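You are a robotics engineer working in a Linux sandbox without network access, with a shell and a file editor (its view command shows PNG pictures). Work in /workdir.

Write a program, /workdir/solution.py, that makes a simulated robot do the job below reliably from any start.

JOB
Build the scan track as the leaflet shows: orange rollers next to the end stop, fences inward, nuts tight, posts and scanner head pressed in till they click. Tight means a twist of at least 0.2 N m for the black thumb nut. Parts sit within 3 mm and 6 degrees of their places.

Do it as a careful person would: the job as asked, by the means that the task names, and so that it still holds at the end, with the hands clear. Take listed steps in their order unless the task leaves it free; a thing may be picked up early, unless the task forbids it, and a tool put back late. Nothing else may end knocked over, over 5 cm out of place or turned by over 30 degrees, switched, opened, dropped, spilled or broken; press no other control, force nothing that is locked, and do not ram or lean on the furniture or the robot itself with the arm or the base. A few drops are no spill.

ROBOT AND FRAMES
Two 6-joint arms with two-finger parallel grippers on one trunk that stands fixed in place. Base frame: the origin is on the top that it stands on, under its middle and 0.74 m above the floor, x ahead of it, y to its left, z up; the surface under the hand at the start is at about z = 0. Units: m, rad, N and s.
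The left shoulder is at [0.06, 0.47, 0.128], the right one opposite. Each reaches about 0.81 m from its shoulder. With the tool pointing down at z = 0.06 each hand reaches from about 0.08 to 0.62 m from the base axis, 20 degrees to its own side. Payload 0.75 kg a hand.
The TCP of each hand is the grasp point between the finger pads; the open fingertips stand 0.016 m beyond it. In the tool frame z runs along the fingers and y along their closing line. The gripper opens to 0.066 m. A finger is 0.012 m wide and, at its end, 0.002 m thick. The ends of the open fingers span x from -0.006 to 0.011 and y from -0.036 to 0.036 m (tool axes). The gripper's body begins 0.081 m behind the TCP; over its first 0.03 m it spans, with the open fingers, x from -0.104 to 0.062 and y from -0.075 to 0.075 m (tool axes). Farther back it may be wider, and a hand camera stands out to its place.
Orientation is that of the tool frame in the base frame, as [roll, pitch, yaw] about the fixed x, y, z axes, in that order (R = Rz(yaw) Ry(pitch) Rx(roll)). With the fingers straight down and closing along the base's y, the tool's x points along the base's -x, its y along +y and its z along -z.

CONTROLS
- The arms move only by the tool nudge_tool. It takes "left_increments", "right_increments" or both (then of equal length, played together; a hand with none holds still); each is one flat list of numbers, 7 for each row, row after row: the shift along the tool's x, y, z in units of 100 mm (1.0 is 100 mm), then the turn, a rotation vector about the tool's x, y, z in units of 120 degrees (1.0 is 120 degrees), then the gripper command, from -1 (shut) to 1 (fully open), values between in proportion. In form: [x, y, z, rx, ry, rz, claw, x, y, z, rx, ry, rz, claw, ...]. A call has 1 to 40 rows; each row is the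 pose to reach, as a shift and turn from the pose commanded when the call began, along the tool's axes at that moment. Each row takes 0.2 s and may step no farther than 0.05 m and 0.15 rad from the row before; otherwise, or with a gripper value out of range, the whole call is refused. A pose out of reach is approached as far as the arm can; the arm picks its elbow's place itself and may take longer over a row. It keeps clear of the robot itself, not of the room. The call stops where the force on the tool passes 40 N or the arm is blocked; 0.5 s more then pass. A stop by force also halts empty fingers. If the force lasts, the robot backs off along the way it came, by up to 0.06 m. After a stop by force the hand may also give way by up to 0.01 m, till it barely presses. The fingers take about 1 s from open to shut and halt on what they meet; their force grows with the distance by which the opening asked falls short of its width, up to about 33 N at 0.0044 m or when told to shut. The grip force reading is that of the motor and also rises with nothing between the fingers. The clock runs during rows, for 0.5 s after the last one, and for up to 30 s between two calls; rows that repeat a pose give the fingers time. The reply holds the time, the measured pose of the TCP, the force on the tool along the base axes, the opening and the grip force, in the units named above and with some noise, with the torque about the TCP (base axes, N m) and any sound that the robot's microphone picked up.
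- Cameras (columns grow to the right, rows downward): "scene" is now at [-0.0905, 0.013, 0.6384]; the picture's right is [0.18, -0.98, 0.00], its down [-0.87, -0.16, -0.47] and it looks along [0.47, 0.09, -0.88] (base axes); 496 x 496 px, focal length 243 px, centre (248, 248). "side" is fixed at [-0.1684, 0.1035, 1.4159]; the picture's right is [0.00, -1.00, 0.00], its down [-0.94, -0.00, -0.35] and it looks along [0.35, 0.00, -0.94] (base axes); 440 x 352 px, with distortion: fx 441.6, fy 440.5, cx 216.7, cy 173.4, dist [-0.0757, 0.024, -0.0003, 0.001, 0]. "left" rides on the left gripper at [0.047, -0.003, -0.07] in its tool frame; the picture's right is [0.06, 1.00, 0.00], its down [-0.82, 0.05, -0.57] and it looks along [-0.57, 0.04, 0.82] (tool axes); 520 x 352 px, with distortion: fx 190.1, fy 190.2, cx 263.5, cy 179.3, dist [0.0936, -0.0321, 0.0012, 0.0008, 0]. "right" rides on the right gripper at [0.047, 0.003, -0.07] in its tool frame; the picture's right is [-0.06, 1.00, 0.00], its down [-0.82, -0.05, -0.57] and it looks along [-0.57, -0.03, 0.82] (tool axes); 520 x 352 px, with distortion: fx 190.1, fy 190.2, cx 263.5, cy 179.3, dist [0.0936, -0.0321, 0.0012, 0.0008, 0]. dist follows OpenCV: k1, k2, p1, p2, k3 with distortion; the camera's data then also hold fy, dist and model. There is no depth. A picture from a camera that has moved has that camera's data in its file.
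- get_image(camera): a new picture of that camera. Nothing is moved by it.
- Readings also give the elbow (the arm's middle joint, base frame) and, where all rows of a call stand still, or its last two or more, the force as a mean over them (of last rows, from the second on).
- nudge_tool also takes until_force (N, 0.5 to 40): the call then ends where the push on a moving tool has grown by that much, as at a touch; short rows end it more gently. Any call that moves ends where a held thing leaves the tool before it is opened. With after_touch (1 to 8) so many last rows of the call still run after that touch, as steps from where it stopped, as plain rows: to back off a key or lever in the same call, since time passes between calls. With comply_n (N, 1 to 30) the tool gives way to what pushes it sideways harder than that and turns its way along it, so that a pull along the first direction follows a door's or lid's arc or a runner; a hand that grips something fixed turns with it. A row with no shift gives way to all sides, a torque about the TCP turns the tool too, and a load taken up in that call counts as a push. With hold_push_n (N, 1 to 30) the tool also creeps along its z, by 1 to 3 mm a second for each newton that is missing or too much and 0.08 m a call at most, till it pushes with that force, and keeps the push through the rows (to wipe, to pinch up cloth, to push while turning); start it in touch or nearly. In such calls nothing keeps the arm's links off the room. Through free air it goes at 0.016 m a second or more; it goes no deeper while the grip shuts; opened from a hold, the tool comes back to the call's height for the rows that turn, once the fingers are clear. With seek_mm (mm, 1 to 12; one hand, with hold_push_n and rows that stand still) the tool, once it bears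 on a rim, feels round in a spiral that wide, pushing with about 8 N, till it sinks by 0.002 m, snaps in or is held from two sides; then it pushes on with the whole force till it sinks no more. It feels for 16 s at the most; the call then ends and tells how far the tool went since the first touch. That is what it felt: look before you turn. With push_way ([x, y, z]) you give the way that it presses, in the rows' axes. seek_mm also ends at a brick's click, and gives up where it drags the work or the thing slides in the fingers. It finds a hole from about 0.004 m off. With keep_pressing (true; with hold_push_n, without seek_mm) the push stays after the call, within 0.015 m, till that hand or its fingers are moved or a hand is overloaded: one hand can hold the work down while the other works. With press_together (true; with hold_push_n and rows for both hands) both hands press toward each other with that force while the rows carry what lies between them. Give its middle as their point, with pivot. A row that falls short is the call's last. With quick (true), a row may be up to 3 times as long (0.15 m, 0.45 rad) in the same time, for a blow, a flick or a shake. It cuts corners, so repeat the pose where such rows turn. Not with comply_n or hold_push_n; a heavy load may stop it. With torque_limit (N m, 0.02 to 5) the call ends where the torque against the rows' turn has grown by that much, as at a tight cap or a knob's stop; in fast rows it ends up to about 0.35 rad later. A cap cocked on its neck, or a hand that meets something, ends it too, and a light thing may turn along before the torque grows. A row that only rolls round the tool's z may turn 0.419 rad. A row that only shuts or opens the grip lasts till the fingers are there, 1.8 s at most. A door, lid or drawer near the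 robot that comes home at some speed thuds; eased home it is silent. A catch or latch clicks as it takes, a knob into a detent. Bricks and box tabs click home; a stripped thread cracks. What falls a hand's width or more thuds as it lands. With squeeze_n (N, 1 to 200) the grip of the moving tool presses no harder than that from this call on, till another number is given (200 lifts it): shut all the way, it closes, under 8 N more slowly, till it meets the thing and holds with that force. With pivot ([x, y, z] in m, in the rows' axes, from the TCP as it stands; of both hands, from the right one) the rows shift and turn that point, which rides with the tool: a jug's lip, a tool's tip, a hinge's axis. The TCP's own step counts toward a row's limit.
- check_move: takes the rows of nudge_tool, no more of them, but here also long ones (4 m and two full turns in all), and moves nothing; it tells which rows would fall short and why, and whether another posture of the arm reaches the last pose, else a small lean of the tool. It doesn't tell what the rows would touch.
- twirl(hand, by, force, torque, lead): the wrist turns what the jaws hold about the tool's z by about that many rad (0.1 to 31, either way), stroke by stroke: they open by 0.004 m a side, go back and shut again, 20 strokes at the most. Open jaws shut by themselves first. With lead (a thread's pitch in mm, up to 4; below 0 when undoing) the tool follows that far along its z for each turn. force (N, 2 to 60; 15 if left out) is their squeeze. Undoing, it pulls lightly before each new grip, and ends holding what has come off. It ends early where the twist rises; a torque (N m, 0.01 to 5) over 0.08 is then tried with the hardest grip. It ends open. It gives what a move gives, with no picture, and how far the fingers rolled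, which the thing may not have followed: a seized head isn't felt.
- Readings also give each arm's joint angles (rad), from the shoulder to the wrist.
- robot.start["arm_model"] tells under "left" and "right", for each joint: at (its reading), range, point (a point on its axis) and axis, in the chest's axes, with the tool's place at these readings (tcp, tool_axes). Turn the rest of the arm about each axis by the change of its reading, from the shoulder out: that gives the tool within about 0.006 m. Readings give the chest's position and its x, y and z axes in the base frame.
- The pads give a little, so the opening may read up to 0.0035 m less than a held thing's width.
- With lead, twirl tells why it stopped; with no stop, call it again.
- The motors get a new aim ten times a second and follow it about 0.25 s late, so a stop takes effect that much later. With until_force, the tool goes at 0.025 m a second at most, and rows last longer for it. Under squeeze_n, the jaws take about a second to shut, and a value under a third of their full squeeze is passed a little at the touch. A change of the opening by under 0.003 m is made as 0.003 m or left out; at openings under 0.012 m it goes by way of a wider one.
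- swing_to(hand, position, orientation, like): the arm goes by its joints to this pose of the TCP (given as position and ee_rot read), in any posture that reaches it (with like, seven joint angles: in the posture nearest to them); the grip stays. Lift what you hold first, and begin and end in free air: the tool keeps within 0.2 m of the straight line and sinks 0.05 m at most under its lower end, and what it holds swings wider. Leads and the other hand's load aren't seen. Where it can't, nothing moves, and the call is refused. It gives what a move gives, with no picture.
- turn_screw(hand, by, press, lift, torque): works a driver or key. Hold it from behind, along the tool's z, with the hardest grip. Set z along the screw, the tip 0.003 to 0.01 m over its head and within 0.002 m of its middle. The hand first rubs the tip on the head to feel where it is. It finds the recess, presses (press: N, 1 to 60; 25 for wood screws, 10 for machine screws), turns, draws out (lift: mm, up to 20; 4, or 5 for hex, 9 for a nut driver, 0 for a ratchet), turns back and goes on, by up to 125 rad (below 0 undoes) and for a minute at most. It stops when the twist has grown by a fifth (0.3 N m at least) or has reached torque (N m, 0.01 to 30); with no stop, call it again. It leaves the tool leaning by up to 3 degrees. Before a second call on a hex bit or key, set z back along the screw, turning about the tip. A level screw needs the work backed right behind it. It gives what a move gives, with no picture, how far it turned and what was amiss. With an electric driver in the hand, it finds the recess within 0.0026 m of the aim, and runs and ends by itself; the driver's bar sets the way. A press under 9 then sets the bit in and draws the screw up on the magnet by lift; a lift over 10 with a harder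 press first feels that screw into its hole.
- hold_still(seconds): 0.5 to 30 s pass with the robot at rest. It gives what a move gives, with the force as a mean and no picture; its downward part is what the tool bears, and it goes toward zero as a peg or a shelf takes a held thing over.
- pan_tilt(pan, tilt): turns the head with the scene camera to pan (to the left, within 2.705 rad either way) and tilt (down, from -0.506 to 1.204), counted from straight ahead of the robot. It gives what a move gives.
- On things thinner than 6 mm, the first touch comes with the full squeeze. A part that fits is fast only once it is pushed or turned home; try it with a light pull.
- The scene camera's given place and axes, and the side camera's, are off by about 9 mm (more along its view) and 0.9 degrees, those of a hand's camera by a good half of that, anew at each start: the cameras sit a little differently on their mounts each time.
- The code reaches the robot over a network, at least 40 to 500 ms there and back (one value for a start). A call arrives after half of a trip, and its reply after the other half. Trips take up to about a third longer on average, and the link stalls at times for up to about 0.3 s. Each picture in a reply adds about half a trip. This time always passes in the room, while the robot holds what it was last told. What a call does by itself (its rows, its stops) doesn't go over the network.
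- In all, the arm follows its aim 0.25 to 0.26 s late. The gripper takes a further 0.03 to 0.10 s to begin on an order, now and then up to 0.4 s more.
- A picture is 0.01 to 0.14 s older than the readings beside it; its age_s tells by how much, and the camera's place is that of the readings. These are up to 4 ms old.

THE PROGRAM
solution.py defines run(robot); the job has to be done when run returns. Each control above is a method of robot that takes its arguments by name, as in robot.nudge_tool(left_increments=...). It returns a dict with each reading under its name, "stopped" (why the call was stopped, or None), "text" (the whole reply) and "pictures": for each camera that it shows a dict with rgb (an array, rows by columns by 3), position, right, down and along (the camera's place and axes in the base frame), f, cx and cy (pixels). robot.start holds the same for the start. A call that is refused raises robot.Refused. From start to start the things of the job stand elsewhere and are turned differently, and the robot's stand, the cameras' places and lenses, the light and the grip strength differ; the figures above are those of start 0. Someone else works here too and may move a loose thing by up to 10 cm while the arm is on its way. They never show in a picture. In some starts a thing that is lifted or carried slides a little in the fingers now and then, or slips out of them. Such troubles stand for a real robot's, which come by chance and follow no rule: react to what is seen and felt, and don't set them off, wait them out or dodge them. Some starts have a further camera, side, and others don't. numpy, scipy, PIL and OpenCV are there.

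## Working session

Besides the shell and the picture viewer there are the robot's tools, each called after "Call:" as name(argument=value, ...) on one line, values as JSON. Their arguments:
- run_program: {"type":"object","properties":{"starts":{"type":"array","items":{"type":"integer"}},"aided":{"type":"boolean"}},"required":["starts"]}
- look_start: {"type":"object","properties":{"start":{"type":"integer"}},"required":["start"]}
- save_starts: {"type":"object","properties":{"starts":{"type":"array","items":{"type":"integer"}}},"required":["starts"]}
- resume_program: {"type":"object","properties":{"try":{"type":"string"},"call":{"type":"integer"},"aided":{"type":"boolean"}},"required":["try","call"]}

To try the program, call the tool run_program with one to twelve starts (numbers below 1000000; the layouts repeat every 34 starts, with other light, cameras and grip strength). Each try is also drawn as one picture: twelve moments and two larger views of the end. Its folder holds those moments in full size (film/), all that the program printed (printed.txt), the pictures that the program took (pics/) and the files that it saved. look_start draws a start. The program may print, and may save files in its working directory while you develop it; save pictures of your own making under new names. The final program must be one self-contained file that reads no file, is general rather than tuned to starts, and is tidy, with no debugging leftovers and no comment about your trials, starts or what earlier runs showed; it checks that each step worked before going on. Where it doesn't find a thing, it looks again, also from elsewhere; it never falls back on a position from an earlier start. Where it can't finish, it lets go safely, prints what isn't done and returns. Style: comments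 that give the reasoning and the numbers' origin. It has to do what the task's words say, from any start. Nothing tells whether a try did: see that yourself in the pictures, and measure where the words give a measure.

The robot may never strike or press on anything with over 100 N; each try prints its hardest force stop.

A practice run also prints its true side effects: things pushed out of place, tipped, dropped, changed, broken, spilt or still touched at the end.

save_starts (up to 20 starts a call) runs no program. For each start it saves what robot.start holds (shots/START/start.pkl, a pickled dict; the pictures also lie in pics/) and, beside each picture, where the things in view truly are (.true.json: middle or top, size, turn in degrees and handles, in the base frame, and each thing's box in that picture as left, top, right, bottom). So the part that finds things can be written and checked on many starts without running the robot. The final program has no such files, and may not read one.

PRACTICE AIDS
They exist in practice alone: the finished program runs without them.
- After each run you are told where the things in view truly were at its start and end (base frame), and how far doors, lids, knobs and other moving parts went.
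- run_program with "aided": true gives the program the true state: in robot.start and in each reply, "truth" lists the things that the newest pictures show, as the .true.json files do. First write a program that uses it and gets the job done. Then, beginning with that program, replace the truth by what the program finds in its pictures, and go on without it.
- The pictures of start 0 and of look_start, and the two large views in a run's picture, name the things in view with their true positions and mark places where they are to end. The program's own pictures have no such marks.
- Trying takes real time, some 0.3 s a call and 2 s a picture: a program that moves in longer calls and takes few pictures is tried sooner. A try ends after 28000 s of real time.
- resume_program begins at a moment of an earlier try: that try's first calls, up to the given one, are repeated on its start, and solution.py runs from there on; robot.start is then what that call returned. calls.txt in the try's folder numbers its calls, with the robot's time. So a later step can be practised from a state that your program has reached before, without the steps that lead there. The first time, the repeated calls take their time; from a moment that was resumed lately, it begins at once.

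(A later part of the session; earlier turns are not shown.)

```bash
cd /workdir; cat src/30_kit.py
```

```text
# ----------------------------------------------------------------------------------- the kit
# All sizes were measured on the parts, by fitting these shapes to calibrated pictures.

SLOTS = -159 + 48 * np.arange(7)        # the rollers' pockets along the frame; +x is the end stop's end
STOP_SLOT, MIDDLE = 169, -15            # the rails and the posts' ears are centred on MIDDLE
WALL_TOP, WALL_LINE, EAR_TOP, EAR_LINE, AXLES = 40, 76, 27.5, 106, 33
STUDS = lattice((MIDDLE - 120, MIDDLE + 120), (-WALL_LINE, WALL_LINE))
TRAY_PLACES, TRAY_AXLES, STAND_PLACES = 46 * np.arange(-3, 4), 24, (-62, 0, 62)
RAIL_BASE, POST_SHOULDER, BEAM_SOCKET, STAND_TOP = 5, 114.5, 16, 19.5
HALF_TURNS = turn(Z, [0, np.pi])
ALL_ROUND = turn(Z, np.arange(24) * 15 * DEG)
ROLLER_SEATS = shift(SLOTS, 0, AXLES) @ turn(Z, np.pi / 2)


class Kind:
    """What all things of one kind share."""

    has_ends = False            # whether a half turn makes a difference
    rests = [np.eye(4)]         # how it can lie on the table
    alike = np.eye(4)[None]     # turns that leave it the same
    most_turned = np.pi         # how far it may be turned from the base's axes
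    easy_tilt = 20 * DEG        # a tilt of the tool that does little harm at its seat
    skews = []                  # turns (degrees about its axes) that the closing fingers may give it
    shelves, table_cost = [], 0.0       # places on the frame to set it down at; what the table costs, if it will do
    least_found = 0.12          # scores below which it counts as not found, or not measured
    least_fit = 0.25

    def __init__(self, name, **traits):
        self.name, self.shape, self.patches = name, Shape(), []
        vars(self).update(traits)

    def paint(self, colour, weight, *axes):
        """Points that show a colour, or with a negative weight, points around it that do not."""
        self.patches.append((colour, weight, lattice(*axes) if len(axes) == 3 else axes[0]))

    def overlap(self, pose, others):
        """Whether the origins of other poses lie within this one's outline, seen from above."""
        corners = np.array([middle + side * (half + radius + 5) for middle, half, radius in self.shape.blocks for side in (1, -1)])
        offset = (others[..., :3, 3] - pose[:3, 3]) * [1, 1, 0] @ pose[:3, :3]
        return ((offset > corners.min(0)) & (offset < corners.max(0))).all(-1)


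def circle(radius, height, count=12):
    angles = np.arange(count) * 2 * np.pi / count
    return np.c_[radius * np.cos(angles), radius * np.sin(angles), np.full(count, height)]


def grasps(places, tilts, depth=0.0, yaw=0.0):
    """Tool poses in a part's frame: over each place, tilted about the closing line, held off by depth."""
    return np.array([shift(*place) @ turn(Z, yaw) @ turn(Y, tilt * DEG) @ DOWN @ shift(z=-depth)
                     for place in places for tilt in tilts])


def make_frame():
    kind = Kind("frame", has_ends=True, least_found=0.2, least_fit=0.3)
    shape, top = kind.shape, WALL_TOP
    for x in (-185, 185):
        shape.line((x, -64, 1.5), (x, 64, 1.5))
        shape.line((x, -88, 0), (x, 88, 0))
    shape.block((-185, -88, 0), (185, 88, 2))
    for side in (1, -1):
        inner, line, outer = 64 * side, WALL_LINE * side, 88 * side
        shape.solid(lattice((-185, 185), (line, outer), (0, top)))
        shape.block((-185, inner, 0), (185, outer, top))
        shape.line((-185, outer, 0), (-185, outer, top), (185, outer, top), (185, outer, 0), (-185, outer, 0))
        for x in (-185, 185):
            shape.line((x, outer, top), (x, inner, top), (x, inner, 1.5))
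        last, last_lip = -185, -185
        for x, half, bottom in [(x, 4.4, 29) for x in SLOTS] + [(STOP_SLOT, 3.5, 3)]:
            lip = half + 2      # each pocket's mouth has a 2 mm chamfer
            tooth = ((last, 0), (last, top - 2), (last_lip, top), (x - lip, top), (x - half, top - 2), (x - half, 0))
            shape.solid([(u, y, z) for y in (inner, line) for u, z in tooth])
            shape.solid(lattice((x - half, x + half), (inner, line), (0, bottom)))
            shape.line((last_lip, inner, top), (x - lip, inner, top), (x - lip, line, top), (x + lip, line, top), (x + lip, inner, top))
            shape.line((x - half, line, top - 2), (x - half, inner, top - 2), (x - half, inner, bottom),
                       (x + half, inner, bottom), (x + half, inner, top - 2), (x + half, line, top - 2))
            last, last_lip = x + half, x + lip
        shape.solid(lattice((last_lip, 185), (inner, line), (0, top)))
        shape.line((last_lip, inner, top), (185, inner, top))
        shape.box((MIDDLE - 16, outer, 0), (MIDDLE + 16, 122 * side, EAR_TOP))
        shape.ring((MIDDLE, EAR_LINE * side, EAR_TOP), 5)
    for x, y in STUDS:
        shape.rod((x, y, top), 3, 14.5)
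    kind.paint("blue", 1, spread(-175, 175, 35), (-80, -40, 0, 40, 80), [2])
    kind.paint("blue", -0.5, (-205, 205), spread(-60, 60, 30), [0])
    return kind


def make_roller(colour):
    """Its axis is x. It is held a little off its middle, so that the hand's camera sees one end."""
    kind = Kind(colour + " roller", rests=[shift(z=14)], width=28, spare=9, first_touch=11)
    kind.shape.rod((-60.5, 0, 0), 14, 121, X)
    kind.shape.rod((-74.5, 0, 0), 3.8, 149, X)
    kind.paint(colour, 1, spread(-54, 54, 12), (-7, 0, 7), [0])
    kind.alike = (HALF_TURNS[:, None] @ turn(X, np.arange(-40, 41, 5) * DEG)).reshape(-1, 4, 4)
    kind.grasps = grasps(lattice((-25, -12, 0, 15, 28), [0], [0]), range(-30, 31, 5), depth=6)
    kind.best_grasp = (-15, 0, 6)
    kind.shelves, kind.table_cost = ROLLER_SEATS, 15.0      # on the table it might roll away
    return kind


def make_stop():
    kind = Kind("end stop", alike=HALF_TURNS, width=20, spare=14, first_touch=38)
    kind.shape.box((-10, -61.25, 0), (10, 61.25, 66))
    for side in (1, -1):
        kind.shape.box((-3, 61.25 * side, 1.5), (3, 74.5 * side, 38))
    kind.paint("red", 1, (-7, 7), spread(-56, 56, 16), spread(6, 62, 14))
    kind.grasps = grasps(lattice([0], (-35, -15, 0, 15, 35), [56]), range(-40, 41, 5), yaw=np.pi / 2)
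    kind.best_grasp = (0, -15, 56)
    kind.skews = [(0, roll, yaw) for roll in (-10, 0, 10) for yaw in range(-45, 46, 15)]
    return kind


def make_rail():
    """Its length is x; the fence stands on the +y edge and is what the fingers hold."""
    kind = Kind("rail", has_ends=True, width=6, spare=16, first_touch=15)
    shape = kind.shape
    shape.box((-165, -12, 0), (165, 12, RAIL_BASE))
    for x in (-120, 120):
        shape.ring((x, 0, RAIL_BASE), 4.5)
    fence = ((-85, RAIL_BASE), (-70, 30), (70, 30), (85, RAIL_BASE))
    for y in (6, 12):
        shape.line(*[(x, y, z) for x, z in fence])
    shape.solid([(x, y, z) for x, z in fence for y in (6, 12)])
    shape.block((-80, 6, 0), (80, 12, 30))
    kind.paint("yellow", 0.6, spread(-158, 158, 20), (-7, 7), [3])
    kind.paint("yellow", 0.4, spread(-65, 65, 13), [9], (15, 26))
    one_way = grasps(lattice(range(-60, 61, 20), [9], [26]), range(-35, 36, 5))
    kind.grasps = np.r_[one_way, one_way @ turn(Z, np.pi)]
    kind.best_grasp = (0, 9, 26)
    kind.skews = [(roll, 0, 0) for roll in range(-20, 21, 5)]
    kind.shelves = shift(MIDDLE - 8, [-20, 0, 20], AXLES + 14)[:, None] @ HALF_TURNS       # along the rollers' tops
    kind.shelves = kind.shelves.reshape(-1, 4, 4)
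    return kind


def make_nut():
    kind = Kind("nut", alike=ALL_ROUND, easy_tilt=1.1 * DEG, width=25.5, spare=14, first_touch=10)
    kind.shape.rod((0, 0, 0), 12.8, 13)
    kind.shape.ring((0, 0, 13), 3.9)
    kind.paint("black", 1, np.r_[circle(8, 11), circle(8, 3)])
    kind.paint("black", -1, circle(26, 6))
    kind.grasps = grasps([(0, 0, 18)], (-30, -20, -10, -4, 0, 4, 10, 20, 30))
    kind.best_grasp = (0, 0, 18)
    return kind


def make_post():
    """Its origin is where it bears on the stand or the ear; a peg lies below, the beam's pin on top."""
    kind = Kind("post", alike=ALL_ROUND, table_cost=None, width=16, spare=18, first_touch=18, least_fit=0.15)
    kind.shape.rod((0, 0, 0), 8, POST_SHOULDER)
    kind.shape.rod((0, 0, POST_SHOULDER), 4.8, 14, rims=(1,))
    kind.paint("steel", 1, [0], [0], spread(5, 110, 8))
    kind.grasps = grasps([(0, 0, 85)], range(-60, 61, 5))
    kind.best_grasp = (0, 0, 85)
    return kind


def make_beam():
    kind = Kind("beam", alike=HALF_TURNS, width=32, spare=14, first_touch=16)
    kind.shape.box((-122, -16, 0), (122, 16, 10))
    kind.shape.rod((0, 0, 10), 12.5, BEAM_SOCKET - 10)
    kind.shape.ring((0, 0, BEAM_SOCKET), 8)
    for x in (-EAR_LINE, EAR_LINE):
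        kind.shape.ring((x, 0, 10), 5.5)
    kind.paint("black", 1, np.r_[spread(-116, -24, 13), spread(24, 116, 13)], (-10, 10), [6])
    kind.paint("black", -1, spread(-130, 130, 26), (-30, 30), [5])
    kind.grasps = grasps(lattice(range(-60, 61, 20), [0], [18]), range(-40, 41, 5))
    kind.best_grasp = (0, 0, 18)
    return kind


def make_head():
    """Its origin is where it bears on the stand or the socket; its spigot lies below."""
    kind = Kind("scanner head", alike=ALL_ROUND, table_cost=None, width=42, spare=14, first_touch=14)
    kind.shape.rod((0, 0, 0), 21, 27.5)
    kind.shape.ring((0, 0, 29.5), 8.3)
    kind.paint("green", 0.5, circle(3, 30, 6))
    kind.paint("white", 0.5, circle(15, 27))
    kind.grasps = grasps([(0, 0, 14)], range(-55, 56, 5), depth=5)
    kind.best_grasp = (0, 0, 14)
    return kind


def make_tray(filled):
    """The rollers' tray; its length is x. It is looked for with its rollers in it."""
    kind = Kind("tray")
    for side in (1, -1):
        kind.shape.box((-152, 64 * side, 0), (152, 74 * side, 27))
    kind.shape.box((-152, -64, 0), (152, 64, 4))
    for x in TRAY_PLACES if filled else ():
        kind.shape.rod((x, -60.5, TRAY_AXLES), 14, 121, Y)
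    kind.paint("wood", 0.7, spread(-146, 146, 15), (-70, 70), [22])
    kind.paint("wood", 0.3, (-148, 148), (-70, 70), (8, 22))
    kind.paint("wood", -0.4, (-166, 166), (-70, 70), [14])
    kind.paint("table", -0.6, spread(-140, 140, 23), (-50, 0, 50), [15])
    return kind


def make_stand(filled):
    """The stand of the posts and the scanner head; its length is y. It is looked for with them in it."""
    kind = Kind("stand")
    kind.shape.box((-22, -80, 0), (22, 80, STAND_TOP))
    kind.paint("wood", 0.7, (-17, 17), (-74, -48, -36, 36, 48, 74), [12])
    kind.paint("wood", -0.7, (-55, 55), spread(-80, 80, 40), [10])
    if filled:
        kind.shape.rod((0, 0, STAND_TOP), 21, 27.5)
        kind.shape.ring((0, 0, STAND_TOP + 29.5), 8.3)
        for y in STAND_PLACES[::2]:
            kind.shape.rod((0, y, STAND_TOP), 8, POST_SHOULDER, rims=())
        kind.paint("green", 0.3, circle(3, STAND_TOP + 30, 6))
    return kind


def make_leaflet():
    """An A3 sheet that leans back by 30 degrees; z runs up the sheet and +x into its prop."""
    kind = Kind("leaflet", rests=[turn(Y, 30.5 * DEG)], most_turned=0.7, least_found=0.1)
    kind.shape.line((0, -210, 0), (0, -210, 297), (0, 210, 297), (0, 210, 0), (0, -210, 0))
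    for z in (95, 181, 266):
        kind.shape.line((0, -202, z), (0, 202, z))
    for y in (-101, 0, 101):
        kind.shape.line((0, y, 95), (0, y, 266))
    kind.shape.block((0, -210, 0), (100, 210, 297))
    # The frame as drawn in the first step, bare paper around it, and the red end in three later views.
    kind.paint("blue", 0.5, np.array([(0, y, 216 + 0.25 * (y - 150) + z) for y in range(120, 181, 15) for z in (-8, 8)]))
    kind.paint("blue", -0.5, [0], (120, 150, 180), (176, 280))
    kind.paint("red", 0.5, np.array([(0, -185, 218), (0, -187, 226), (0, -16, 34), (0, -8, 26), (0, -170, 35), (0, -170, 55)]))
    return kind


FRAME, STEEL, ORANGE, STOP = make_frame(), make_roller("steel"), make_roller("orange"), make_stop()
RAIL, NUT, POST, BEAM, HEAD = make_rail(), make_nut(), make_post(), make_beam(), make_head()
TRAY, FULL_TRAY, STAND, FULL_STAND = make_tray(False), make_tray(True), make_stand(False), make_stand(True)
LEAFLET = make_leaflet()

# The leaflet's steps in its order: each kind with its seats on the frame. A rail's fence faces inward.
BEAM_SEAT = shift(MIDDLE, 0, EAR_TOP + POST_SHOULDER) @ turn(Z, np.pi / 2)
STEPS = ((STEEL, ROLLER_SEATS[:5]), (ORANGE, ROLLER_SEATS[5:]), (STOP, [shift(STOP_SLOT, 0, 2)]),
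         (RAIL, shift(MIDDLE, [-WALL_LINE, WALL_LINE], WALL_TOP) @ HALF_TURNS),
         (NUT, shift(*STUDS.T, WALL_TOP + RAIL_BASE)), (POST, shift(MIDDLE, [-EAR_LINE, EAR_LINE], EAR_TOP)),
         (BEAM, [BEAM_SEAT]), (HEAD, [BEAM_SEAT @ shift(z=BEAM_SOCKET)]))

# A finger's cross-sections, from pictures at several openings: z, x from and to, and thickness.
FINGER = np.array([(15, -2, 9.5, 2), (-12, -9, 15, 12), (-40, -17, 21.5, 23), (-48, -20, 28, 25),
                   (-61, -23, 26, 25), (-68, -23, 22, 25)])


def finger_solids(gap):
    return [np.array([(x, side * (gap / 2 + y), z) for z, low, high, thickness in pair
                      for x in (low, high) for y in (max(0, -0.07 * z), thickness)])
            for side in (1, -1) for pair in zip(FINGER[:-1], FINGER[1:])]
```

```bash
cd /workdir; cat src/40_bench.py src/45_plan.py
```

```text
# --------------------------------------------------------------------------------- the bench

class Part:
    """A thing on the bench. Its pose is kept relative to its carrier: another part, an arm or none."""

    def __init__(self, kind, pose, covariance=None, carrier=None):
        self.kind, self.covariance, self.seated = kind, covariance, False
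        self.put(pose, carrier)

    def put(self, pose, carrier):
        self.carrier = carrier
        self.local = invert(carrier.pose) @ pose if carrier else pose

    @property
    def pose(self):
        return self.carrier.pose @ self.local if self.carrier else self.local

    def update(self, pose):
        self.put(pose, self.carrier)


def balls(radius, *axes):
    centres = lattice(*axes)
    return np.c_[centres, np.full(len(centres), radius)]


# The hand as balls (x, y, z, radius), from its stated size and from pictures: the fingers' slide,
# the two camera housings, and the wrist. The forearm's balls are given from the wrist back.
HAND_BALLS = np.r_[balls(16, (-24, 0, 24), spread(-64, 64, 18), [-93]), balls(19, (-91, -69, -47), (-12, 12), (-96, -112)),
                   balls(15, (43, 53), [0], (-73, -87)), balls(38, [0], [0], (-135, -165)), balls(58, [0], [0], [-200])]
FOREARM_BALLS = balls(42, [0], [0], spread(-300, -60, 40))


def hand_balls(gap, held=None):
    """The hand with its fingers, and with what it holds, given as (shape, pose in the tool's frame)."""
    heights = np.array([15, 9, 3, -4, -12, -21, -30, -40, -48, -58, -68])
    low, high, thickness = (np.interp(-heights, -FINGER[:, 0], FINGER[:, k]) for k in (1, 2, 3))
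    fingers = [(x, side * (gap / 2 + y), heights[k], 0) for k in range(len(heights)) for side in (1, -1)
               for x in (low[k], (low[k] + high[k]) / 2, high[k]) for y in (0, thickness[k])]
    return np.r_[HAND_BALLS, fingers, shape_balls(*held) if held else np.zeros((0, 4))]


def shape_balls(shape, pose):
    some = np.concatenate([balls(radius, *[spread(m - h, m + h, 15) if h < 7 else np.linspace(m - h, m + h, 2 + int(h / 8))
                                           for m, h in zip(middle, half)]) for middle, half, radius in shape.blocks])
    return np.c_[apply(pose, some[:, :3]), some[:, 3]]


class Obstacles:
    """The rounded boxes of some things, given as (shape, pose), and the table."""

    def __init__(self, things):
        blocks = [(invert(pose @ shift(*middle)), half, radius) for shape, pose in things for middle, half, radius in shape.blocks]
        self.frames, self.halves, self.radii = map(np.array, zip(*blocks))

    def distances(self, points, some=slice(None)):
        frames = self.frames[some, :3]
        out = np.abs(frames[..., :3] @ points.T + frames[..., 3:]) - self.halves[some, :, None]
        return np.sqrt((np.maximum(out, 0) ** 2).sum(1)) + np.minimum(out.max(1), 0) - self.radii[some, None]

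    def clearance(self, centres, radii, table=True):
        """For each set of balls, the least distance to anything; more than 80 mm is not told exactly."""
        least = []
        for each in np.reshape(centres, (-1, len(radii), 3)):
            middle = each.mean(0, keepdims=True)
            near = self.distances(middle)[:, 0] < (norm(each - middle) + radii).max() + 80
            least.append(min((self.distances(each, near) - radii).min(initial=80),
                             (each[:, 2] - radii).min() if table else np.inf))
        return np.array(least)


def arm_balls(arm, joints, hand):
    links = arm.links(joints)
    return (np.concatenate([apply(links[-1], hand[:, :3]), apply(links[3], FOREARM_BALLS[:, :3])], -2),
            np.r_[hand[:, 3], FOREARM_BALLS[:, 3]])


def within_reach(points):
    """Where the job's things can lie: ahead of the trunk, between the arms' feet and their reach."""
    return (points[:, 0] > -70) & (points[:, 0] < 760) & (np.abs(points[:, 1]) < 600)


class Bench:
    """What is known of the things on the table, and moves that keep clear of them."""

    def __init__(self, robot):
        self.robot = robot
        self.arms = [Arm(robot, hand) for hand in ("left", "right")]
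        self.parts, self.greys = [], {}
        self.scene_error = np.eye(4)
        # The head's pole, which leans back, and the arms' feet, as the pictures show them.
        self.trunk = Shape()
        self.trunk.rod((0, 0, -45), 45, 90)
        for z in range(60, 600, 80):
            self.trunk.block((-0.2 * z - 30, -22, z - 55), (-0.2 * z + 30, 22, z + 55), 15)
        for arm in self.arms:
            for half, height in (((102, 45), 20), ((45, 102), 20), ((76, 76), 20)):
                self.trunk.box(np.r_[arm.foot[:2, 3] - half, 0], np.r_[arm.foot[:2, 3] + half, height])
            self.trunk.rod(np.r_[arm.foot[:2, 3], -70], 70, 260)

    def of_kind(self, *kinds):
        return [part for part in self.parts if part.kind in kinds]

    def held_by(self, arm):
        return next((part for part in self.parts if part.carrier is arm), None)

    def others(self, *left_out):
        return [(part.kind.shape, part.pose) for part in self.parts if part not in left_out]

    def obstacles(self, *left_out):
        return Obstacles(self.others(*left_out) + [(self.trunk, np.eye(4))])

    def picture(self, camera):
        data = self.robot.get_image(camera=camera)["pictures"][camera]
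        arm = next((arm for arm in self.arms if arm.hand == camera), None)
        if arm:
            arm.joints = solve_joints(arm.foot, camera_pose(data) @ invert(arm.mount))
            picture = Picture(data, arm.camera())
            picture.hide(arm.pose, finger_solids(arm.gap), 4)
        else:
            picture = Picture(data, camera_pose(data) @ (self.scene_error if camera == "scene" else np.eye(4)))
            cube = lattice(*[(-0.8, 0.8)] * 3)
            picture.hide(np.eye(4), [middle + (half + 0.8 * radius) * cube / 0.8 for middle, half, radius in self.trunk.blocks
                                     if middle[2] < 50], 0)
            for each in self.arms:
                centres, radii = arm_balls(each, each.joints, np.r_[HAND_BALLS, balls(25, [0], (-40, 40), (-10, -50))])
                picture.hide(np.eye(4), [centre + radius * cube for centre, radius in zip(centres, radii)], 3)
        if camera not in self.greys:
            self.greys[camera] = picture.table_grey()
        picture.grey = self.greys[camera]
        return picture

    def route(self, arm, goal):
        """Joints to pass on the way to the goal: straight if that is clear, else over the lowest clear detour."""
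        part = self.held_by(arm)
        hand = hand_balls(max(arm.gap, arm.opening), part and (part.kind.shape, part.local))
        obstacles = self.obstacles(part)
        ends = np.array([arm.joints, goal])
        tools = arm.tool(ends)
        room = obstacles.clearance(*arm_balls(arm, ends, hand))

        def shortfalls(path):
            """By how much a path misses the clearance it should have, and the clearance it must have."""
            joints = np.concatenate([np.linspace(a, b, 3 + int(np.abs(b - a).max() / 0.04))
                                     for a, b in zip([arm.joints] + path, path)])
            clear = obstacles.clearance(*arm_balls(arm, joints, hand))
            # 30 mm cover the sag and the cut corners well; the ends may be tighter, as they are.
            from_ends = apart(arm.tool(joints)[:, None], tools)
            return [(np.minimum(most, (room - 2 + slope * from_ends).min(1)) - clear).max() for most, slope in ((30, 0.3), (12, 0.1))]

        def paths():
            yield [goal]
            climbs = []
            for lift in (0, 35, 70, 110, 160, 220):
                tops = [arm.solve_leaning(raised(tool, tools[:, 2, 3].max() + lift - tool[2, 3])) for tool in tools]
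                if all(top is not None for top in tops):
                    climbs.append(tops)
                    yield tops + [goal]
            random = np.random.default_rng(0)
            for _ in range(60 if climbs else 0):
                up, down = climbs[random.integers(len(climbs))]
                via = up + random.uniform(size=6) * (down - up) + random.normal(size=6) * [0.25, 0.25, 0.25, 0.1, 0.2, 0.6]
                yield [up, np.clip(via, LOWEST_JOINTS, HIGHEST_JOINTS), down, goal]

        tried = []
        for path in paths():
            wished, needed = shortfalls(path)
            if wished <= 0:
                return path
            if needed <= 0:
                tried.append((wished + 0.1 * len(tried), path))
        if not tried:
            raise Trouble(f"no clear way for the {arm.hand} arm")
        return min(tried, key=lambda entry: entry[0])[1]

    def travel(self, arm, goal):
        """Bring an arm to these joints through free air, with the other one out of the way."""
        for other in self.arms:
            if other is not arm:
                self.park(other)
        arm.fix_aim()
        arm.sweep(self.route(arm, goal))

    def park(self, arm):
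        if np.abs(arm.joints - arm.parking).max() > 0.1:
            arm.fix_aim()
            arm.sweep(self.route(arm, arm.parking))


# ---------------------------------------------------------------------------------- planning

STAND_OFF = 60          # the hand looks from this far behind its grasp
HOVER = 18              # and carries a part to this height over its first touch
RELAY_COST = 10         # what setting a part down on the way is worth, in the costs below
UNCHECKED = 1.5         # the cost put on a grasp whose clearance is not yet known


def lift_from(kind, carrier):
    """How far a part must go straight up from a carrier, or from the table, to be free."""
    return HOVER + (kind.first_touch if carrier else 5)


class Site:
    """What it costs one arm to hold a part at some poses: by pose, by grasp, and by way of applying the grasp.

    The ways are the turns that leave the part alike. Where it is picked off the table, they also
    include askew ones: the closing fingers then turn the part into line.
    """

    def __init__(self, bench, arm, part, poses, lift, wanted=slice(None), askew=False, easy_tilt=20 * DEG):
        kind = self.kind = part.kind
        self.arm, self.obstacles, self.poses = arm, bench.obstacles(part), np.reshape(poses, (-1, 4, 4))
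        skews = np.array([(0, 0, 0)] + (kind.skews if askew else []))
        pivots = shift(*(kind.grasps @ shift(z=4))[:, :3, 3].T)[:, None]
        holds = pivots @ from_step(np.c_[0 * skews, skews * DEG]) @ invert(pivots) @ kind.grasps[:, None]
        self.holds = (kind.alike[:, None] @ holds[:, None]).reshape(len(kind.grasps), -1, 4, 4)
        self.skews = np.tile(skews, (len(kind.alike), 1))
        tools = self.poses[:, None, None] @ self.holds[wanted]
        joints, allowed = arm.solve(np.array([tools, raised(tools, lift), tools @ shift(z=-STAND_OFF)]))
        # Upright tools, bent elbows and wrists with room to roll are best. Costs of 1 are slight.
        costs = ((np.arccos(np.clip(-tools[..., 2, 2], -1, 1)) / easy_tilt) ** 2
                 + (np.maximum(0.85 - joints[..., 2].min(0), 0) / 0.2) ** 2
                 + (np.maximum(np.abs(joints[0, ..., 5]) - 2.0, 0) / 0.6) ** 2
                 + ((self.skews / [10, 10, 18]) ** 2).sum(1) + self.skews.any(1))
        self.costs = np.full((len(self.poses),) + self.holds.shape[:2], np.inf)
        self.costs[:, wanted] = np.where(allowed.all(0), costs + UNCHECKED, np.inf)
        self.least, self.checked = self.costs.min(2), np.zeros(self.costs.shape, bool)

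    def usable(self):
        return np.isfinite(self.least).any(0)

    def best(self, place, grasp):
        """The index of the best way, the tool's pose on the part, and the opening that clears the part."""
        index = place % len(self.poses), grasp, self.costs[place % len(self.poses), grasp].argmin()
        opening = self.kind.width + self.kind.spare + 0.7 * abs(self.skews[index[2], Z])
        return index, self.holds[index[1:]], min(opening, OPEN)

    def check(self, place, grasp):
        """Add the cost of being near other things, which is slow to reckon. True if it was known already."""
        index, hold, opening = self.best(place, grasp)
        if self.checked[index]:
            return True
        joints, _ = self.arm.solve(self.poses[index[0]] @ hold @ shift(z=np.array([0, -12, -30, -STAND_OFF])))
        centres, radii = arm_balls(self.arm, joints, hand_balls(opening))
        room = self.obstacles.clearance(centres, radii, table=False).min()
        blocked = min(room, (centres[..., 2] - radii).min()) < 1
        # The hand's body and the forearm are less exactly known than the fingers.
        room = min(room, self.obstacles.clearance(centres[:, radii > 0], radii[radii > 0]).min() / 2)
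        self.costs[index] += np.inf if blocked else (max(7 - room, 0) / 2.2) ** 2 - UNCHECKED
        self.checked[index], self.least[index[:2]] = True, self.costs[index[:2]].min()
        return False


class Move:
    """One arm's way to carry a part to a goal: the grasp, and the tool's pose on the part at both ends."""

    def __init__(self, cost, start, end, place, grasp):
        self.cost, self.arm, self.grasp, self.place = cost, start.arm, start.kind.grasps[grasp], place
        _, self.pick, self.opening = start.best(place, grasp)
        index, self.drop, _ = end.best(place, grasp)
        self.goal, self.carrier, self.final = end.poses[index[0]], None, True


def cheapest(kind, *stages, extra=0.0):
    """The first move of the best plan. Each stage lists a pair of sites for each arm; stages share a place."""
    liking = (norm(kind.grasps[:, :3, 3] - kind.best_grasp) / 30) ** 2
    body_room = Obstacles([(kind.shape, np.eye(4))]).clearance(apply(kind.grasps, HAND_BALLS[:, :3]), HAND_BALLS[:, 3], table=False)
    liking[body_room < 4] = np.inf
    while True:
        totals = [np.array([start.least + end.least + liking for start, end in stage]) for stage in stages]
        sums = extra + sum(total.min((0, 2)) for total in totals)
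        place = sums.argmin()
        if sums[place] == np.inf:
            return None
        choices = [np.unravel_index(total[:, place].argmin(), total[:, place].shape) for total in totals]
        if all([site.check(place, grasp) for stage, (arm, grasp) in zip(stages, choices) for site in stage[arm]]):
            return Move(sums[place], *stages[0][choices[0][0]], place, choices[0][1])


def shelves(bench, part):
    """Free places to set a part down for another grasp: their poses, costs and carriers."""
    kind, frame = part.kind, bench.of_kind(FRAME)[0]
    places = [(frame.pose @ pose, 1.0, frame) for pose in kind.shelves]
    if kind.table_cost is not None:
        yaws = np.arange(0, 360 if kind.has_ends else 1 if kind is NUT else 180, 30) * DEG
        places += [(shift(x, y) @ turn(Z, yaw) @ kind.rests[0], kind.table_cost, None)
                   for x, y, yaw in lattice(range(150, 520, 25), range(-275, 276, 25), yaws)]
    if not places:
        return places
    poses, outline = np.array([place[0] for place in places]), shape_balls(kind.shape, np.eye(4))
    outline = outline[::1 + len(outline) // 60]
    frame_aside, everything = bench.obstacles(part, frame), bench.obstacles(part)
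    free = []
    for (pose, cost, carrier), centres in zip(places, apply(poses, outline[:, :3])):
        if carrier and frame_aside.clearance(centres, outline[:, 3], table=False) > -1.5:
            free.append((pose, cost, carrier))
    on_table = np.array([place[2] is None for place in places])
    room = everything.clearance(apply(poses[on_table], outline[:, :3]), outline[:, 3], table=False)
    free += [(pose, kind.table_cost + (max(35 - gap, 0) / 15) ** 2, None) for pose, gap in zip(poses[on_table], room) if gap > 10]
    return sorted(free, key=lambda place: place[1])[:400]


def plan(bench, part, seat):
    """The next move that brings a part to its seat: straight there, or to a place from which it goes on."""
    frame = bench.of_kind(FRAME)[0]
    starts = [Site(bench, arm, part, part.pose, lift_from(part.kind, part.carrier), askew=not part.carrier) for arm in bench.arms]
    ends = [Site(bench, arm, part, frame.pose @ seat, lift_from(part.kind, frame), easy_tilt=part.kind.easy_tilt) for arm in bench.arms]
    move = cheapest(part.kind, list(zip(starts, ends)))
    if move:
        move.carrier = frame
    places = shelves(bench, part) if not move or move.cost > RELAY_COST else []
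    if places and any(start.usable().any() for start in starts):
        poses, costs, carriers = zip(*places)
        middles = [Site(bench, arm, part, poses, lift_from(part.kind, frame), start.usable() | end.usable())
                   for arm, start, end in zip(bench.arms, starts, ends)]
        relay = cheapest(part.kind, list(zip(starts, middles)), list(zip(middles, ends)), extra=RELAY_COST + np.array(costs))
        if relay and (not move or relay.cost < move.cost):
            move = relay
            move.carrier, move.final = carriers[relay.place], False
    return move
```

```bash
cd /workdir; cat src/50_survey.py src/60_job.py src/90_dev.py dev/h.py
```

```text
# -------------------------------------------------------------------- survey and calibration

HEAD_VIEWS = ((0.1, 1.0), (0.55, 1.0), (-0.4, 1.0), (0.1, 1.2))     # pan and tilt; the first shows the whole bench


def overviews(bench):
    """Pictures of the whole bench with the arms parked: from the head, turned several ways, and from the side."""
    for arm in bench.arms:
        bench.park(arm)
    for pan, tilt in HEAD_VIEWS:
        bench.robot.pan_tilt(pan=pan, tilt=tilt)
        yield bench.picture("scene")
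    if "side" in bench.robot.start["pictures"]:
        yield bench.picture("side")


def spot(bench, picture, kind, count):
    """Add up to count things of a kind that the picture shows and that are not yet known."""
    flat = [part for part in bench.parts if part.kind in (FRAME, TRAY, STAND, LEAFLET, BEAM, kind)]

    def free(points):
        taken = [part.kind.overlap(part.pose, shift(*points.T)) for part in flat]
        return within_reach(points) & ~np.any(taken, axis=0)

    for fit in detect(picture, {TRAY: FULL_TRAY, STAND: FULL_STAND}.get(kind, kind), count, free, bench.others()):
        part = Part(kind, fit.pose, doubt(fit.pose, 5, 1.5, 2.5, 0.7))
        bench.parts.append(part)
        contents = []
        if kind is TRAY:
            poses = fit.pose @ shift(TRAY_PLACES, 0, TRAY_AXLES) @ turn(Z, np.pi / 2)
            ranks = np.argsort(np.argsort(-colour_score(picture, ORANGE, poses)))
            contents = [(ORANGE if rank < 2 else STEEL, pose) for rank, pose in zip(ranks, poses)]
        if kind is STAND:
            contents = [(POST if y else HEAD, fit.pose @ shift(0, y, STAND_TOP)) for y in STAND_PLACES]
        bench.parts += [Part(each, pose, doubt(pose, 5, 2, 2, 1), part) for each, pose in contents]


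def survey(bench):
    """Find everything, the large things first, so that the small ones are not looked for on them."""
    bench.parts = []
    wanted = ((FRAME, 1), (LEAFLET, 1), (TRAY, 1), (STAND, 1), (RAIL, 2), (STOP, 1), (BEAM, 1), (NUT, 4))
    for picture in overviews(bench):
        for kind, count in wanted:
            if len(bench.of_kind(kind)) < count:
                spot(bench, picture, kind, count - len(bench.of_kind(kind)))
        if all(len(bench.of_kind(kind)) == count for kind, count in wanted):
            break
    if not bench.of_kind(FRAME):
        raise Trouble("the track frame was not found")


class Calibration:
    """Both arms' errors and the frame's place (x, y, yaw), fitted to the hand cameras' views of the frame."""

    def __init__(self, bench):
        self.bench, self.frame = bench, bench.of_kind(FRAME)[0]
        self.surveyed = shift(*self.frame.pose[:2, 3]) @ turn(Z, np.arctan2(*self.frame.pose[1::-1, 0]))
        self.scale = np.r_[ARM_DOUBT, ARM_DOUBT, 12, 12, 2 * DEG]
        self.state, self.covariance = np.zeros(len(self.scale)), np.eye(len(self.scale))
        self.views = {arm: [] for arm in bench.arms}

    def unpack(self, state):
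        values = state * self.scale
        errors = dict(zip(self.bench.arms, np.split(values[:-3], 2)))
        return errors, self.surveyed @ shift(*values[-3:-1]) @ turn(Z, values[-1])

    def frame_in_camera(self, arm, joints, state):
        errors, frame = self.unpack(state)
        return invert(arm.camera(joints, errors[arm])) @ frame

    def slopes(self, arm, joints):
        """How the frame's pose in the camera depends on the state."""
        here = self.frame_in_camera(arm, joints, self.state)
        return np.stack([step_between(here, self.frame_in_camera(arm, joints, self.state + nudge)) / 0.01
                         for nudge in 0.01 * np.eye(len(self.state))], -1)

    def misses(self, state):
        misses = [state]
        for arm, views in self.views.items():
            if views:
                joints, seen, weights = map(np.array, zip(*views))
                steps = (weights @ step_between(seen, self.frame_in_camera(arm, joints, state))[..., None])[..., 0]
                # A view that fits none of the others loses its say.
                misses.append((steps / (1 + (steps ** 2).sum(1, keepdims=True) / 40) ** 0.25).ravel())
        return np.concatenate(misses)

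    def candidates(self, arm):
        """Postures of all sorts that point the camera at the frame, well clear of everything."""
        random, count = np.random.default_rng(0), 1500
        cameras = (turn(Z, random.uniform(-np.pi, np.pi, count)) @ turn(Y, random.uniform(-0.6, 0.9, count))
                   @ turn(X, random.uniform(-0.5, 0.5, count)) @ DOWN @ arm.mount)
        targets = apply(self.frame.pose, random.uniform(-1, 1, (count, 3)) * [110, 50, 0])
        cameras[:, :3, 3] = targets - cameras[:, :3, 2] * random.uniform(230, 400, (count, 1))
        joints, allowed = arm.solve(cameras @ invert(arm.mount))
        joints = joints[allowed & (arm.tool(joints)[:, 2, 3] > 150) & (cameras[:, 2, 2] < -0.7)][:200]
        return joints[self.bench.obstacles().clearance(*arm_balls(arm, joints, hand_balls(OPEN))) > 70]

    def view(self, arm, joints):
        self.bench.travel(arm, joints)
        picture = self.bench.picture(arm.hand)
        slopes = self.slopes(arm, arm.joints)
        floor = doubt(self.frame.pose, 0.35, 0.35, 0.1, 0.1)       # what the error model leaves unexplained
        fit = measure(picture, FRAME, self.frame.pose, 1.5 * slopes @ self.covariance @ slopes.T + 9 * floor,
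                      self.bench.others(self.frame))
        if fit.score < FRAME.least_fit:
            return
        noise = np.linalg.inv(fit.information + 1e-6 * np.eye(6)) + floor
        self.views[arm].append((arm.joints, invert(picture.pose) @ fit.pose, np.linalg.cholesky(np.linalg.inv(noise)).T))
        result = least_squares(self.misses, self.state, method="lm", xtol=1e-3)
        self.state, self.covariance = result.x, np.linalg.inv(result.jac.T @ result.jac)
        errors, frame = self.unpack(self.state)
        self.frame.update(frame)
        for each, error in errors.items():
            each.error = error

    def run(self, wanted=8):
        for arm in self.bench.arms:
            joints = self.candidates(arm)
            for _ in range(2 * wanted):
                if len(self.views[arm]) == wanted or not len(joints):
                    break
                # Take the view that tells most, for the least travel.
                slopes = self.slopes(arm, joints) / np.repeat([0.5, 0.15 * DEG], 3)[:, None]
                gain = np.linalg.slogdet(np.eye(6) + slopes @ self.covariance @ np.swapaxes(slopes, 1, 2))[1]
                best = np.argmax(gain - 0.3 * np.abs(joints - arm.joints).max(1))
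                self.view(arm, joints[best])
                joints = np.delete(joints, best, 0)
            if len(self.views[arm]) < wanted / 2:
                raise Trouble(f"the {arm.hand} arm could not be calibrated")


def calibrate(bench):
    """Calibrate the arms on the frame, then the head's camera on the frame as the arms found it."""
    Calibration(bench).run()
    frame = bench.of_kind(FRAME)[0]
    picture = next(overviews(bench))
    fit = measure(picture, FRAME, frame.pose, doubt(frame.pose, 14, 12, 2.5, 1.2))
    if fit.score > FRAME.least_fit:
        bench.scene_error = invert(picture.pose) @ frame.pose @ invert(fit.pose) @ picture.pose


# ----------------------------------------------------------------------------------- the job

class Job:
    def __init__(self, robot):
        self.robot, self.bench = robot, Bench(robot)

    @property
    def frame(self):
        return self.bench.of_kind(FRAME)[0]

    def see(self, picture, part, covariance):
        """Measure a part near its known pose, and keep the result if the picture bears it out."""
        fit = measure(picture, part.kind, part.pose, covariance, self.bench.others(part))
        if fit.score < part.kind.least_fit:
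            return False
        part.update(fit.pose)
        return True

    def see_frame(self, picture):
        return self.see(picture, self.frame, doubt(self.frame.pose, 1.0, 0.5, 0.3, 0.1))

    def approach(self, part, seat):
        """Go and look at a part from just behind its grasp, until it lies where the plan has it."""
        for _ in range(4):
            move = plan(self.bench, part, seat)
            if not move:
                raise Trouble(f"no hand can take the {part.kind.name} to its seat")
            log('PLAN', part.kind.name, move.arm.hand, 'cost %.1f' % move.cost, 'final', move.final, show(part.pose @ move.pick), show(move.goal @ move.drop))
            arm, tool = move.arm, part.pose @ move.pick
            arm.opening = OPEN
            self.bench.travel(arm, arm.solve(tool @ shift(z=-STAND_OFF))[0])
            if not self.see(self.bench.picture(arm.hand), part, doubt(part.pose, 5, 1.5, 2.5, 0.7)):
                raise Trouble(f"the {part.kind.name} is not where it was")
            step = step_between(tool, part.pose @ move.pick)
            if norm(step[:3]) < 12 and norm(step[3:]) < 6 * DEG:
                return move
        raise Trouble(f"the {part.kind.name} does not stay put")

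    def pick(self, part, move):
        arm, tool, kind = move.arm, part.pose @ move.pick, part.kind
        arm.opening = move.opening
        for back in (30, 10, 0):
            miss = arm.settle(tool @ shift(z=-back), within=1.5, tries=2)
            log('  pick', back, miss, arm.force)
        arm.set_fingers(0)
        log('  closed', arm.gap, arm.reply[arm.hand + '_finger_force'], show6(step_between(tool, arm.pose)), arm.force)
        if not -4.5 < arm.gap - kind.width < 4:
            raise Trouble(f"the fingers missed the {kind.name}")
        lift = lift_from(kind, part.carrier)
        part.put(arm.pose @ invert(move.grasp), arm)
        arm.glide(raised(arm.pose, lift))
        log('  lifted', arm.gap, arm.force)

    def sight_seat(self, part, move):
        """Carry the part over its goal and measure it and the frame there; gives the tool's pose at the goal."""
        arm, kind = move.arm, part.kind
        goal = Part(kind, move.goal, None, move.carrier)
        self.bench.travel(arm, arm.solve(raised(move.goal @ move.drop, lift_from(kind, move.carrier)))[0])
        picture = self.bench.picture(arm.hand)
        axes = np.kron(np.eye(2), part.local[:3, :3].T)
        axes[:3, 3:] = part.local[:3, :3].T @ np.cross(part.local[:3, 3], np.eye(3))
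        if not self.see(picture, part, axes @ np.diag(np.square([2, 0.8, 2, 1 * DEG, 3 * DEG, 0.8 * DEG])) @ axes.T):
            raise Trouble(f"the {kind.name} is not seen in the fingers")
        if move.carrier:
            self.see_frame(picture)
        tools = goal.pose @ kind.alike @ invert(part.local)
        return goal.pose, tools[norm(step_between(arm.pose, tools)[:, 3:]).argmin()]

    def lower(self, part, arm, tool, touch):
        """Lower a part in steps short enough to press only lightly on what it meets; gives the height left."""
        point = part.local[:3, 3]
        for height in (touch + 9, touch + 4):
            miss = arm.settle(raised(tool, height), point, tries=1 if height > touch + 5 else 3)
            log('  over', height, miss, show6(step_between(raised(tool, height), arm.pose)))
        for height in np.linspace(touch - 1, -4, int(np.ceil((touch + 3) / 6)) + 1):
            free = arm.glide(raised(tool, height), learn=False)
            miss = (apply(arm.pose, point[None]) - apply(tool, point[None]))[0]
            log('  down %.1f' % height, miss, arm.force)
            if not free or miss[2] - height > 3:
                break
        return miss[2]

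    def let_go(self, part, arm, pose, carrier):
        arm.play([arm.joints + arm.lead.mean(0)])
        arm.set_fingers(part.kind.width + part.kind.spare)
        part.put(pose, carrier)
        arm.glide(arm.pose @ shift(z=-30))
        arm.opening = OPEN
        arm.glide(arm.pose @ shift(z=30 - STAND_OFF))

    def fit(self, part, seat):
        for _ in range(3):
            move = self.approach(part, seat)
            self.pick(part, move)
            goal, tool = self.sight_seat(part, move)
            left = self.lower(part, move.arm, tool, part.kind.first_touch if move.carrier else 2)
            if move.final:
                self.fasten(part, move.arm, tool)
            self.let_go(part, move.arm, goal, move.carrier)
            picture = self.bench.picture(move.arm.hand)
            if move.carrier:
                self.see_frame(picture)
            self.see(picture, part, doubt(part.pose, 2, 2.5, 1.5, 1.5))
            if move.final:
                log('RESULT', part.kind.name, 'left %.1f' % left, show6(step_between(seat, part.local)))
                part.local, part.seated = seat, True
                return

    def fasten(self, part, arm, tool):
        pass

    def build(self, steps=STEPS):
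        for kind, seats in steps:
            taken = [part.local for part in self.bench.of_kind(kind) if part.seated]
            seats = [seat for seat in seats if not any(apart(seat, other) < 1 for other in taken)]
            while seats:
                checkpoint(self, kind.name)
                loose = [part for part in self.bench.of_kind(kind) if not part.seated]
                # The far seats come first, while the hand can still lean in over the near ones.
                seat = seats.pop(np.argmax([apart(self.frame.pose @ seat, loose[0].pose) for seat in seats]))
                moves = [plan(self.bench, part, seat) for part in loose]
                self.fit(loose[np.argmin([move.cost if move else np.inf for move in moves])], seat)


def run(robot):
    job = Job(robot)
    survey(job.bench)
    calibrate(job.bench)
    survey(job.bench)
    job.build(STEPS[:4])
    checkpoint(job, 'end')


# ================================================================ development hooks (not in the final file)
import pickle, os, time, sys, traceback, glob
np.set_printoptions(suppress=True, precision=2, linewidth=200)
DEV = dict(n=0, base=0, pics=0, draw=True, t0=time.time(), depth=0, out='dbg', log='dev.log')
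KINDS = {name: value for name, value in list(globals().items()) if isinstance(value, Kind)}


def show(T):
    return '(%.1f %.1f %.1f|yaw %.1f tilt %.1f)' % (*T[:3, 3], np.degrees(np.arctan2(T[1, 0], T[0, 0])), np.degrees(np.arccos(np.clip(T[2, 2], -1, 1))))


def show6(s):
    return '[%.1f %.1f %.1f|%.1f %.1f %.1f]' % (*s[:3], *np.degrees(s[3:]))


def log(*a):
    with open(DEV['log'], 'a') as f:
        print('#%d' % DEV['n'], *a, file=f)


class Logged:
    def __init__(self, robot):
        self._r, self.start, self.Refused = robot, robot.start, robot.Refused
        self._f = open('log.pkl', 'wb')
        pickle.dump(('start', None, robot.start), self._f)

    def __getattr__(self, name):
        def call(**kw):
            DEV['n'] += 1
            try:
                r = getattr(self._r, name)(**kw)
            except self.Refused as e:
                log('REFUSED', name, e)
                pickle.dump((name, kw, str(e)), self._f)
                raise
            s = dict(r)
            if s.get('pictures'):
                s['pictures'] = {c: dict(p, rgb=cv2.imencode('.png', p['rgb'])[1]) for c, p in s['pictures'].items()}
            pickle.dump((name, kw, s), self._f)
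            self._f.flush()
            if r.get('stopped'):
                log('STOPPED', name, r['stopped'])
            extra = [l for l in r.get('text', '').splitlines() if 'joints allow a turn' not in l and not l.startswith(('left_', 'right_', 't:', 'chest', 'head pan'))]
            if extra and name != 'get_image':
                log('TEXT', name, ' | '.join(extra))
            return r
        return call


_measure, _detect = measure, detect


def overlay(picture, kind, prior, fit, others):
    k = 2
    im = picture.rgb.copy()
    im[picture.hidden] = im[picture.hidden] // 2 + np.array([25, 0, 25], np.uint8)
    im = cv2.resize(np.ascontiguousarray(im[..., ::-1]), None, fx=k, fy=k, interpolation=cv2.INTER_CUBIC)
    for pose, col in ((prior, (255, 0, 255)), (fit.pose, (0, 255, 0))):
        for u, v in Outline(picture, kind.shape, pose, others).pixels:
            x, y = int(round((u + .5) * k - .5)), int(round((v + .5) * k - .5))
            im[y:y + 1 + (col[1] > 0), x:x + 1 + (col[1] > 0)] = col
    cv2.putText(im, '#%d %s %.2f' % (DEV['n'], kind.name, fit.score), (5, 20), 0, 0.7, (0, 255, 255), 2)
    os.makedirs(DEV['out'], exist_ok=True)
    name = '%s/%04d_%s' % (DEV['out'], DEV['n'], kind.name.split()[-1])
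    name += '_%d' % len(glob.glob(name + '*'))
    cv2.imwrite(name + '.jpg', im, [cv2.IMWRITE_JPEG_QUALITY, 92])


def measure(picture, kind, prior, covariance, others=()):
    fit = _measure(picture, kind, prior, covariance, others)
    if not DEV['depth']:
        sd = np.sqrt(np.diag(np.linalg.inv(fit.information + np.linalg.inv(covariance))))
        log('  fit', kind.name, show(fit.pose), 'moved', show6(step_between(prior, fit.pose)), 'sd', show6(sd), 'score %.2f col %.2f n %d' % (fit.score, colour_score(picture, kind, fit.pose), fit.count))
        if DEV['draw']:
            overlay(picture, kind, prior, fit, others)
    return fit


def detect(picture, kind, count, allowed, others=()):
    DEV['depth'] += 1
    fits = _detect(picture, kind, count, allowed, others)
    DEV['depth'] -= 1
    log('  detect', kind.name, count, *['%s %.2f' % (show(f.pose), f.score) for f in fits])
    return fits


class Saver(pickle.Pickler):
    def persistent_id(self, obj):
        if isinstance(obj, Kind):
            return next(n for n, k in KINDS.items() if k is obj)
        if isinstance(obj, Logged) or obj is DEV.get('robot', self):
            return 'robot'
        if isinstance(obj, type) and obj.__name__ in ('Arm', 'Part', 'Bench', 'Shape', 'Job'):
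            return 'class ' + obj.__name__


class Loader(pickle.Unpickler):
    def persistent_load(self, pid):
        return DEV['robot'] if pid == 'robot' else globals()[pid[6:]] if pid.startswith('class ') else KINDS[pid]


def checkpoint(obj, tag=''):
    os.makedirs('ck', exist_ok=True)
    with open('ck/%04d.pkl' % DEV['n'], 'wb') as f:
        Saver(f).dump(obj)
    log('CHECKPOINT', tag, 'real %.0f s' % (time.time() - DEV['t0']))


def restore(path):
    DEV['n'] = int(os.path.basename(path)[:4])
    return Loader(open(path, 'rb')).load()


_run = globals().get('run')


def run(robot):
    robot = DEV['robot'] = Logged(robot)
    try:
        globals().get('experiment', _run)(robot)
    except Exception:
        log(traceback.format_exc())
        print(traceback.format_exc()[-500:])
    log('END real %.0f s' % (time.time() - DEV['t0']))
import glob,pickle,json,sys,time,os
import numpy as np,cv2
np.set_printoptions(suppress=True,precision=2,linewidth=200)
for _p in sorted(glob.glob('/workdir/src/[0-8]*.py')): exec(compile(open(_p).read(),_p,'exec'),globals())
sys.path.insert(0,'/workdir/dev')
from lay import things
class Fake:
    class Refused(Exception): pass
    def __init__(s,start): s.start=start
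def shot(s): return pickle.load(open(f'/workdir/shots/{s}/start.pkl','rb'))
def canvas(pic,scale=3,hide=False):
    im=pic.rgb.copy()
    if hide: im[pic.hidden]=im[pic.hidden]//2+np.array([60,0,60],np.uint8)
    return cv2.resize(np.ascontiguousarray(im[...,::-1]),None,fx=scale,fy=scale,interpolation=cv2.INTER_CUBIC)
def dots(im,px,scale=3,col=(0,255,0),r=1):
    for u,v in px:
        x,y=int(round((u+.5)*scale-.5)),int(round((v+.5)*scale-.5))
        if 0<=x<im.shape[1] and 0<=y<im.shape[0]: im[y:y+r,x:x+r]=col
def draw(im,pic,kind,pose,scale=3,col=(0,255,0),others=(),r=2):
    dots(im,Outline(pic,kind.shape,pose,others).pixels,scale,col,r)
def crop(im,scale,x0,y0,x1,y1): return im[y0*scale:y1*scale,x0*scale:x1*scale]
def tile(ims,cols):
    h=max(i.shape[0] for i in ims);w=max(i.shape[1] for i in ims)
    ims=[np.pad(i,((0,h-i.shape[0]),(0,w-i.shape[1]),(0,0))) for i in ims]
    while len(ims)%cols: ims.append(np.zeros_like(ims[0]))
    return np.vstack([np.hstack(ims[i:i+cols]) for i in range(0,len(ims),cols)])
def save(im,name='a'): cv2.imwrite(f'/workdir/view/{name}.png',im)
def yaw_of(T): return np.degrees(np.arctan2(T[1,0],T[0,0]))
def show(T): return '(%.1f %.1f %.1f | yaw %.1f tilt %.1f)'%(*T[:3,3],yaw_of(T),np.degrees(np.arccos(np.clip(T[2,2],-1,1))))
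def load_log(run):
    f=open(glob.glob(f'/workdir/runs/{run}/log.pkl')[0],'rb'); L=[]
    while True:
        try: L.append(pickle.load(f))
        except EOFError: break
    for name,kw,r in L[1:]:
        if isinstance(r,dict):
            for p in (r.get('pictures') or {}).values(): p['rgb']=cv2.imdecode(p['rgb'],1)
    return L
class Loader(pickle.Unpickler):
    def persistent_load(s,pid): return None if pid=='robot' else globals()[pid[6:]] if pid.startswith('class ') else globals()[pid]
def load_ck(run,n=None):
    fs=sorted(glob.glob(f'/workdir/runs/{run}/ck/*.pkl'))
    if n is not None: fs=[f for f in fs if int(os.path.basename(f)[:4])<=n]
    return Loader(open(fs[-1],'rb')).load()
class One:
    def __init__(s,r,start=None): s.r=r; s.start=start
    def get_image(s,camera): return s.r
def pic_at(L,n,bench):
    bench.robot=One(L[n][2],L[0][2]); cam=L[n][1]['camera']
    r=next(L[k][2] for k in range(n,-1,-1) if isinstance(L[k][2],dict) and 'left_position' in L[k][2])
    for a in bench.arms: a.read(r)
    return bench.picture(cam)
def true_bench(s):
    b=Bench(Fake(shot(s))); T=things(s); P=lambda t,z=0:shift(*(1000*np.array(t['centre'][:2])),z)@turn(Z,t['yaw']*DEG)
    for a in b.arms: a.error[8]=-5; a.joints=a.parking.copy()
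    g=lambda n:[t for t in T if n in t['name']]
    b.parts.append(Part(FRAME,P(g('frame')[0])))
    ro=np.array([t['centre'][:2] for t in g('roller')])*1000; tray=Part(TRAY,shift(ro[:,0].min()+138,ro[0,1])); b.parts.append(tray)
    for t in g('roller'): b.parts.append(Part(ORANGE if 'brake' in t['name'] else STEEL,shift(*(1000*np.array(t['centre'])))@turn(Z,np.pi/2),None,tray))
    st=Part(STAND,shift(ro[:,0].min()+193,ro[0,1]-620)); b.parts.append(st)
    for y in STAND_PLACES: b.parts.append(Part(POST if y else HEAD,st.pose@shift(0,y,STAND_TOP),None,st))
    for k,n in((STOP,'end stop'),(RAIL,'rail'),(BEAM,'beam'),(NUT,'nut')):
        for t in g(n): b.parts.append(Part(k,P(t)))
    b.parts.append(Part(LEAFLET,shift(ro[:,0].min()+320,max(ro[0,1]-315,-68))@turn(Y,30.5*DEG)))
    return b
```

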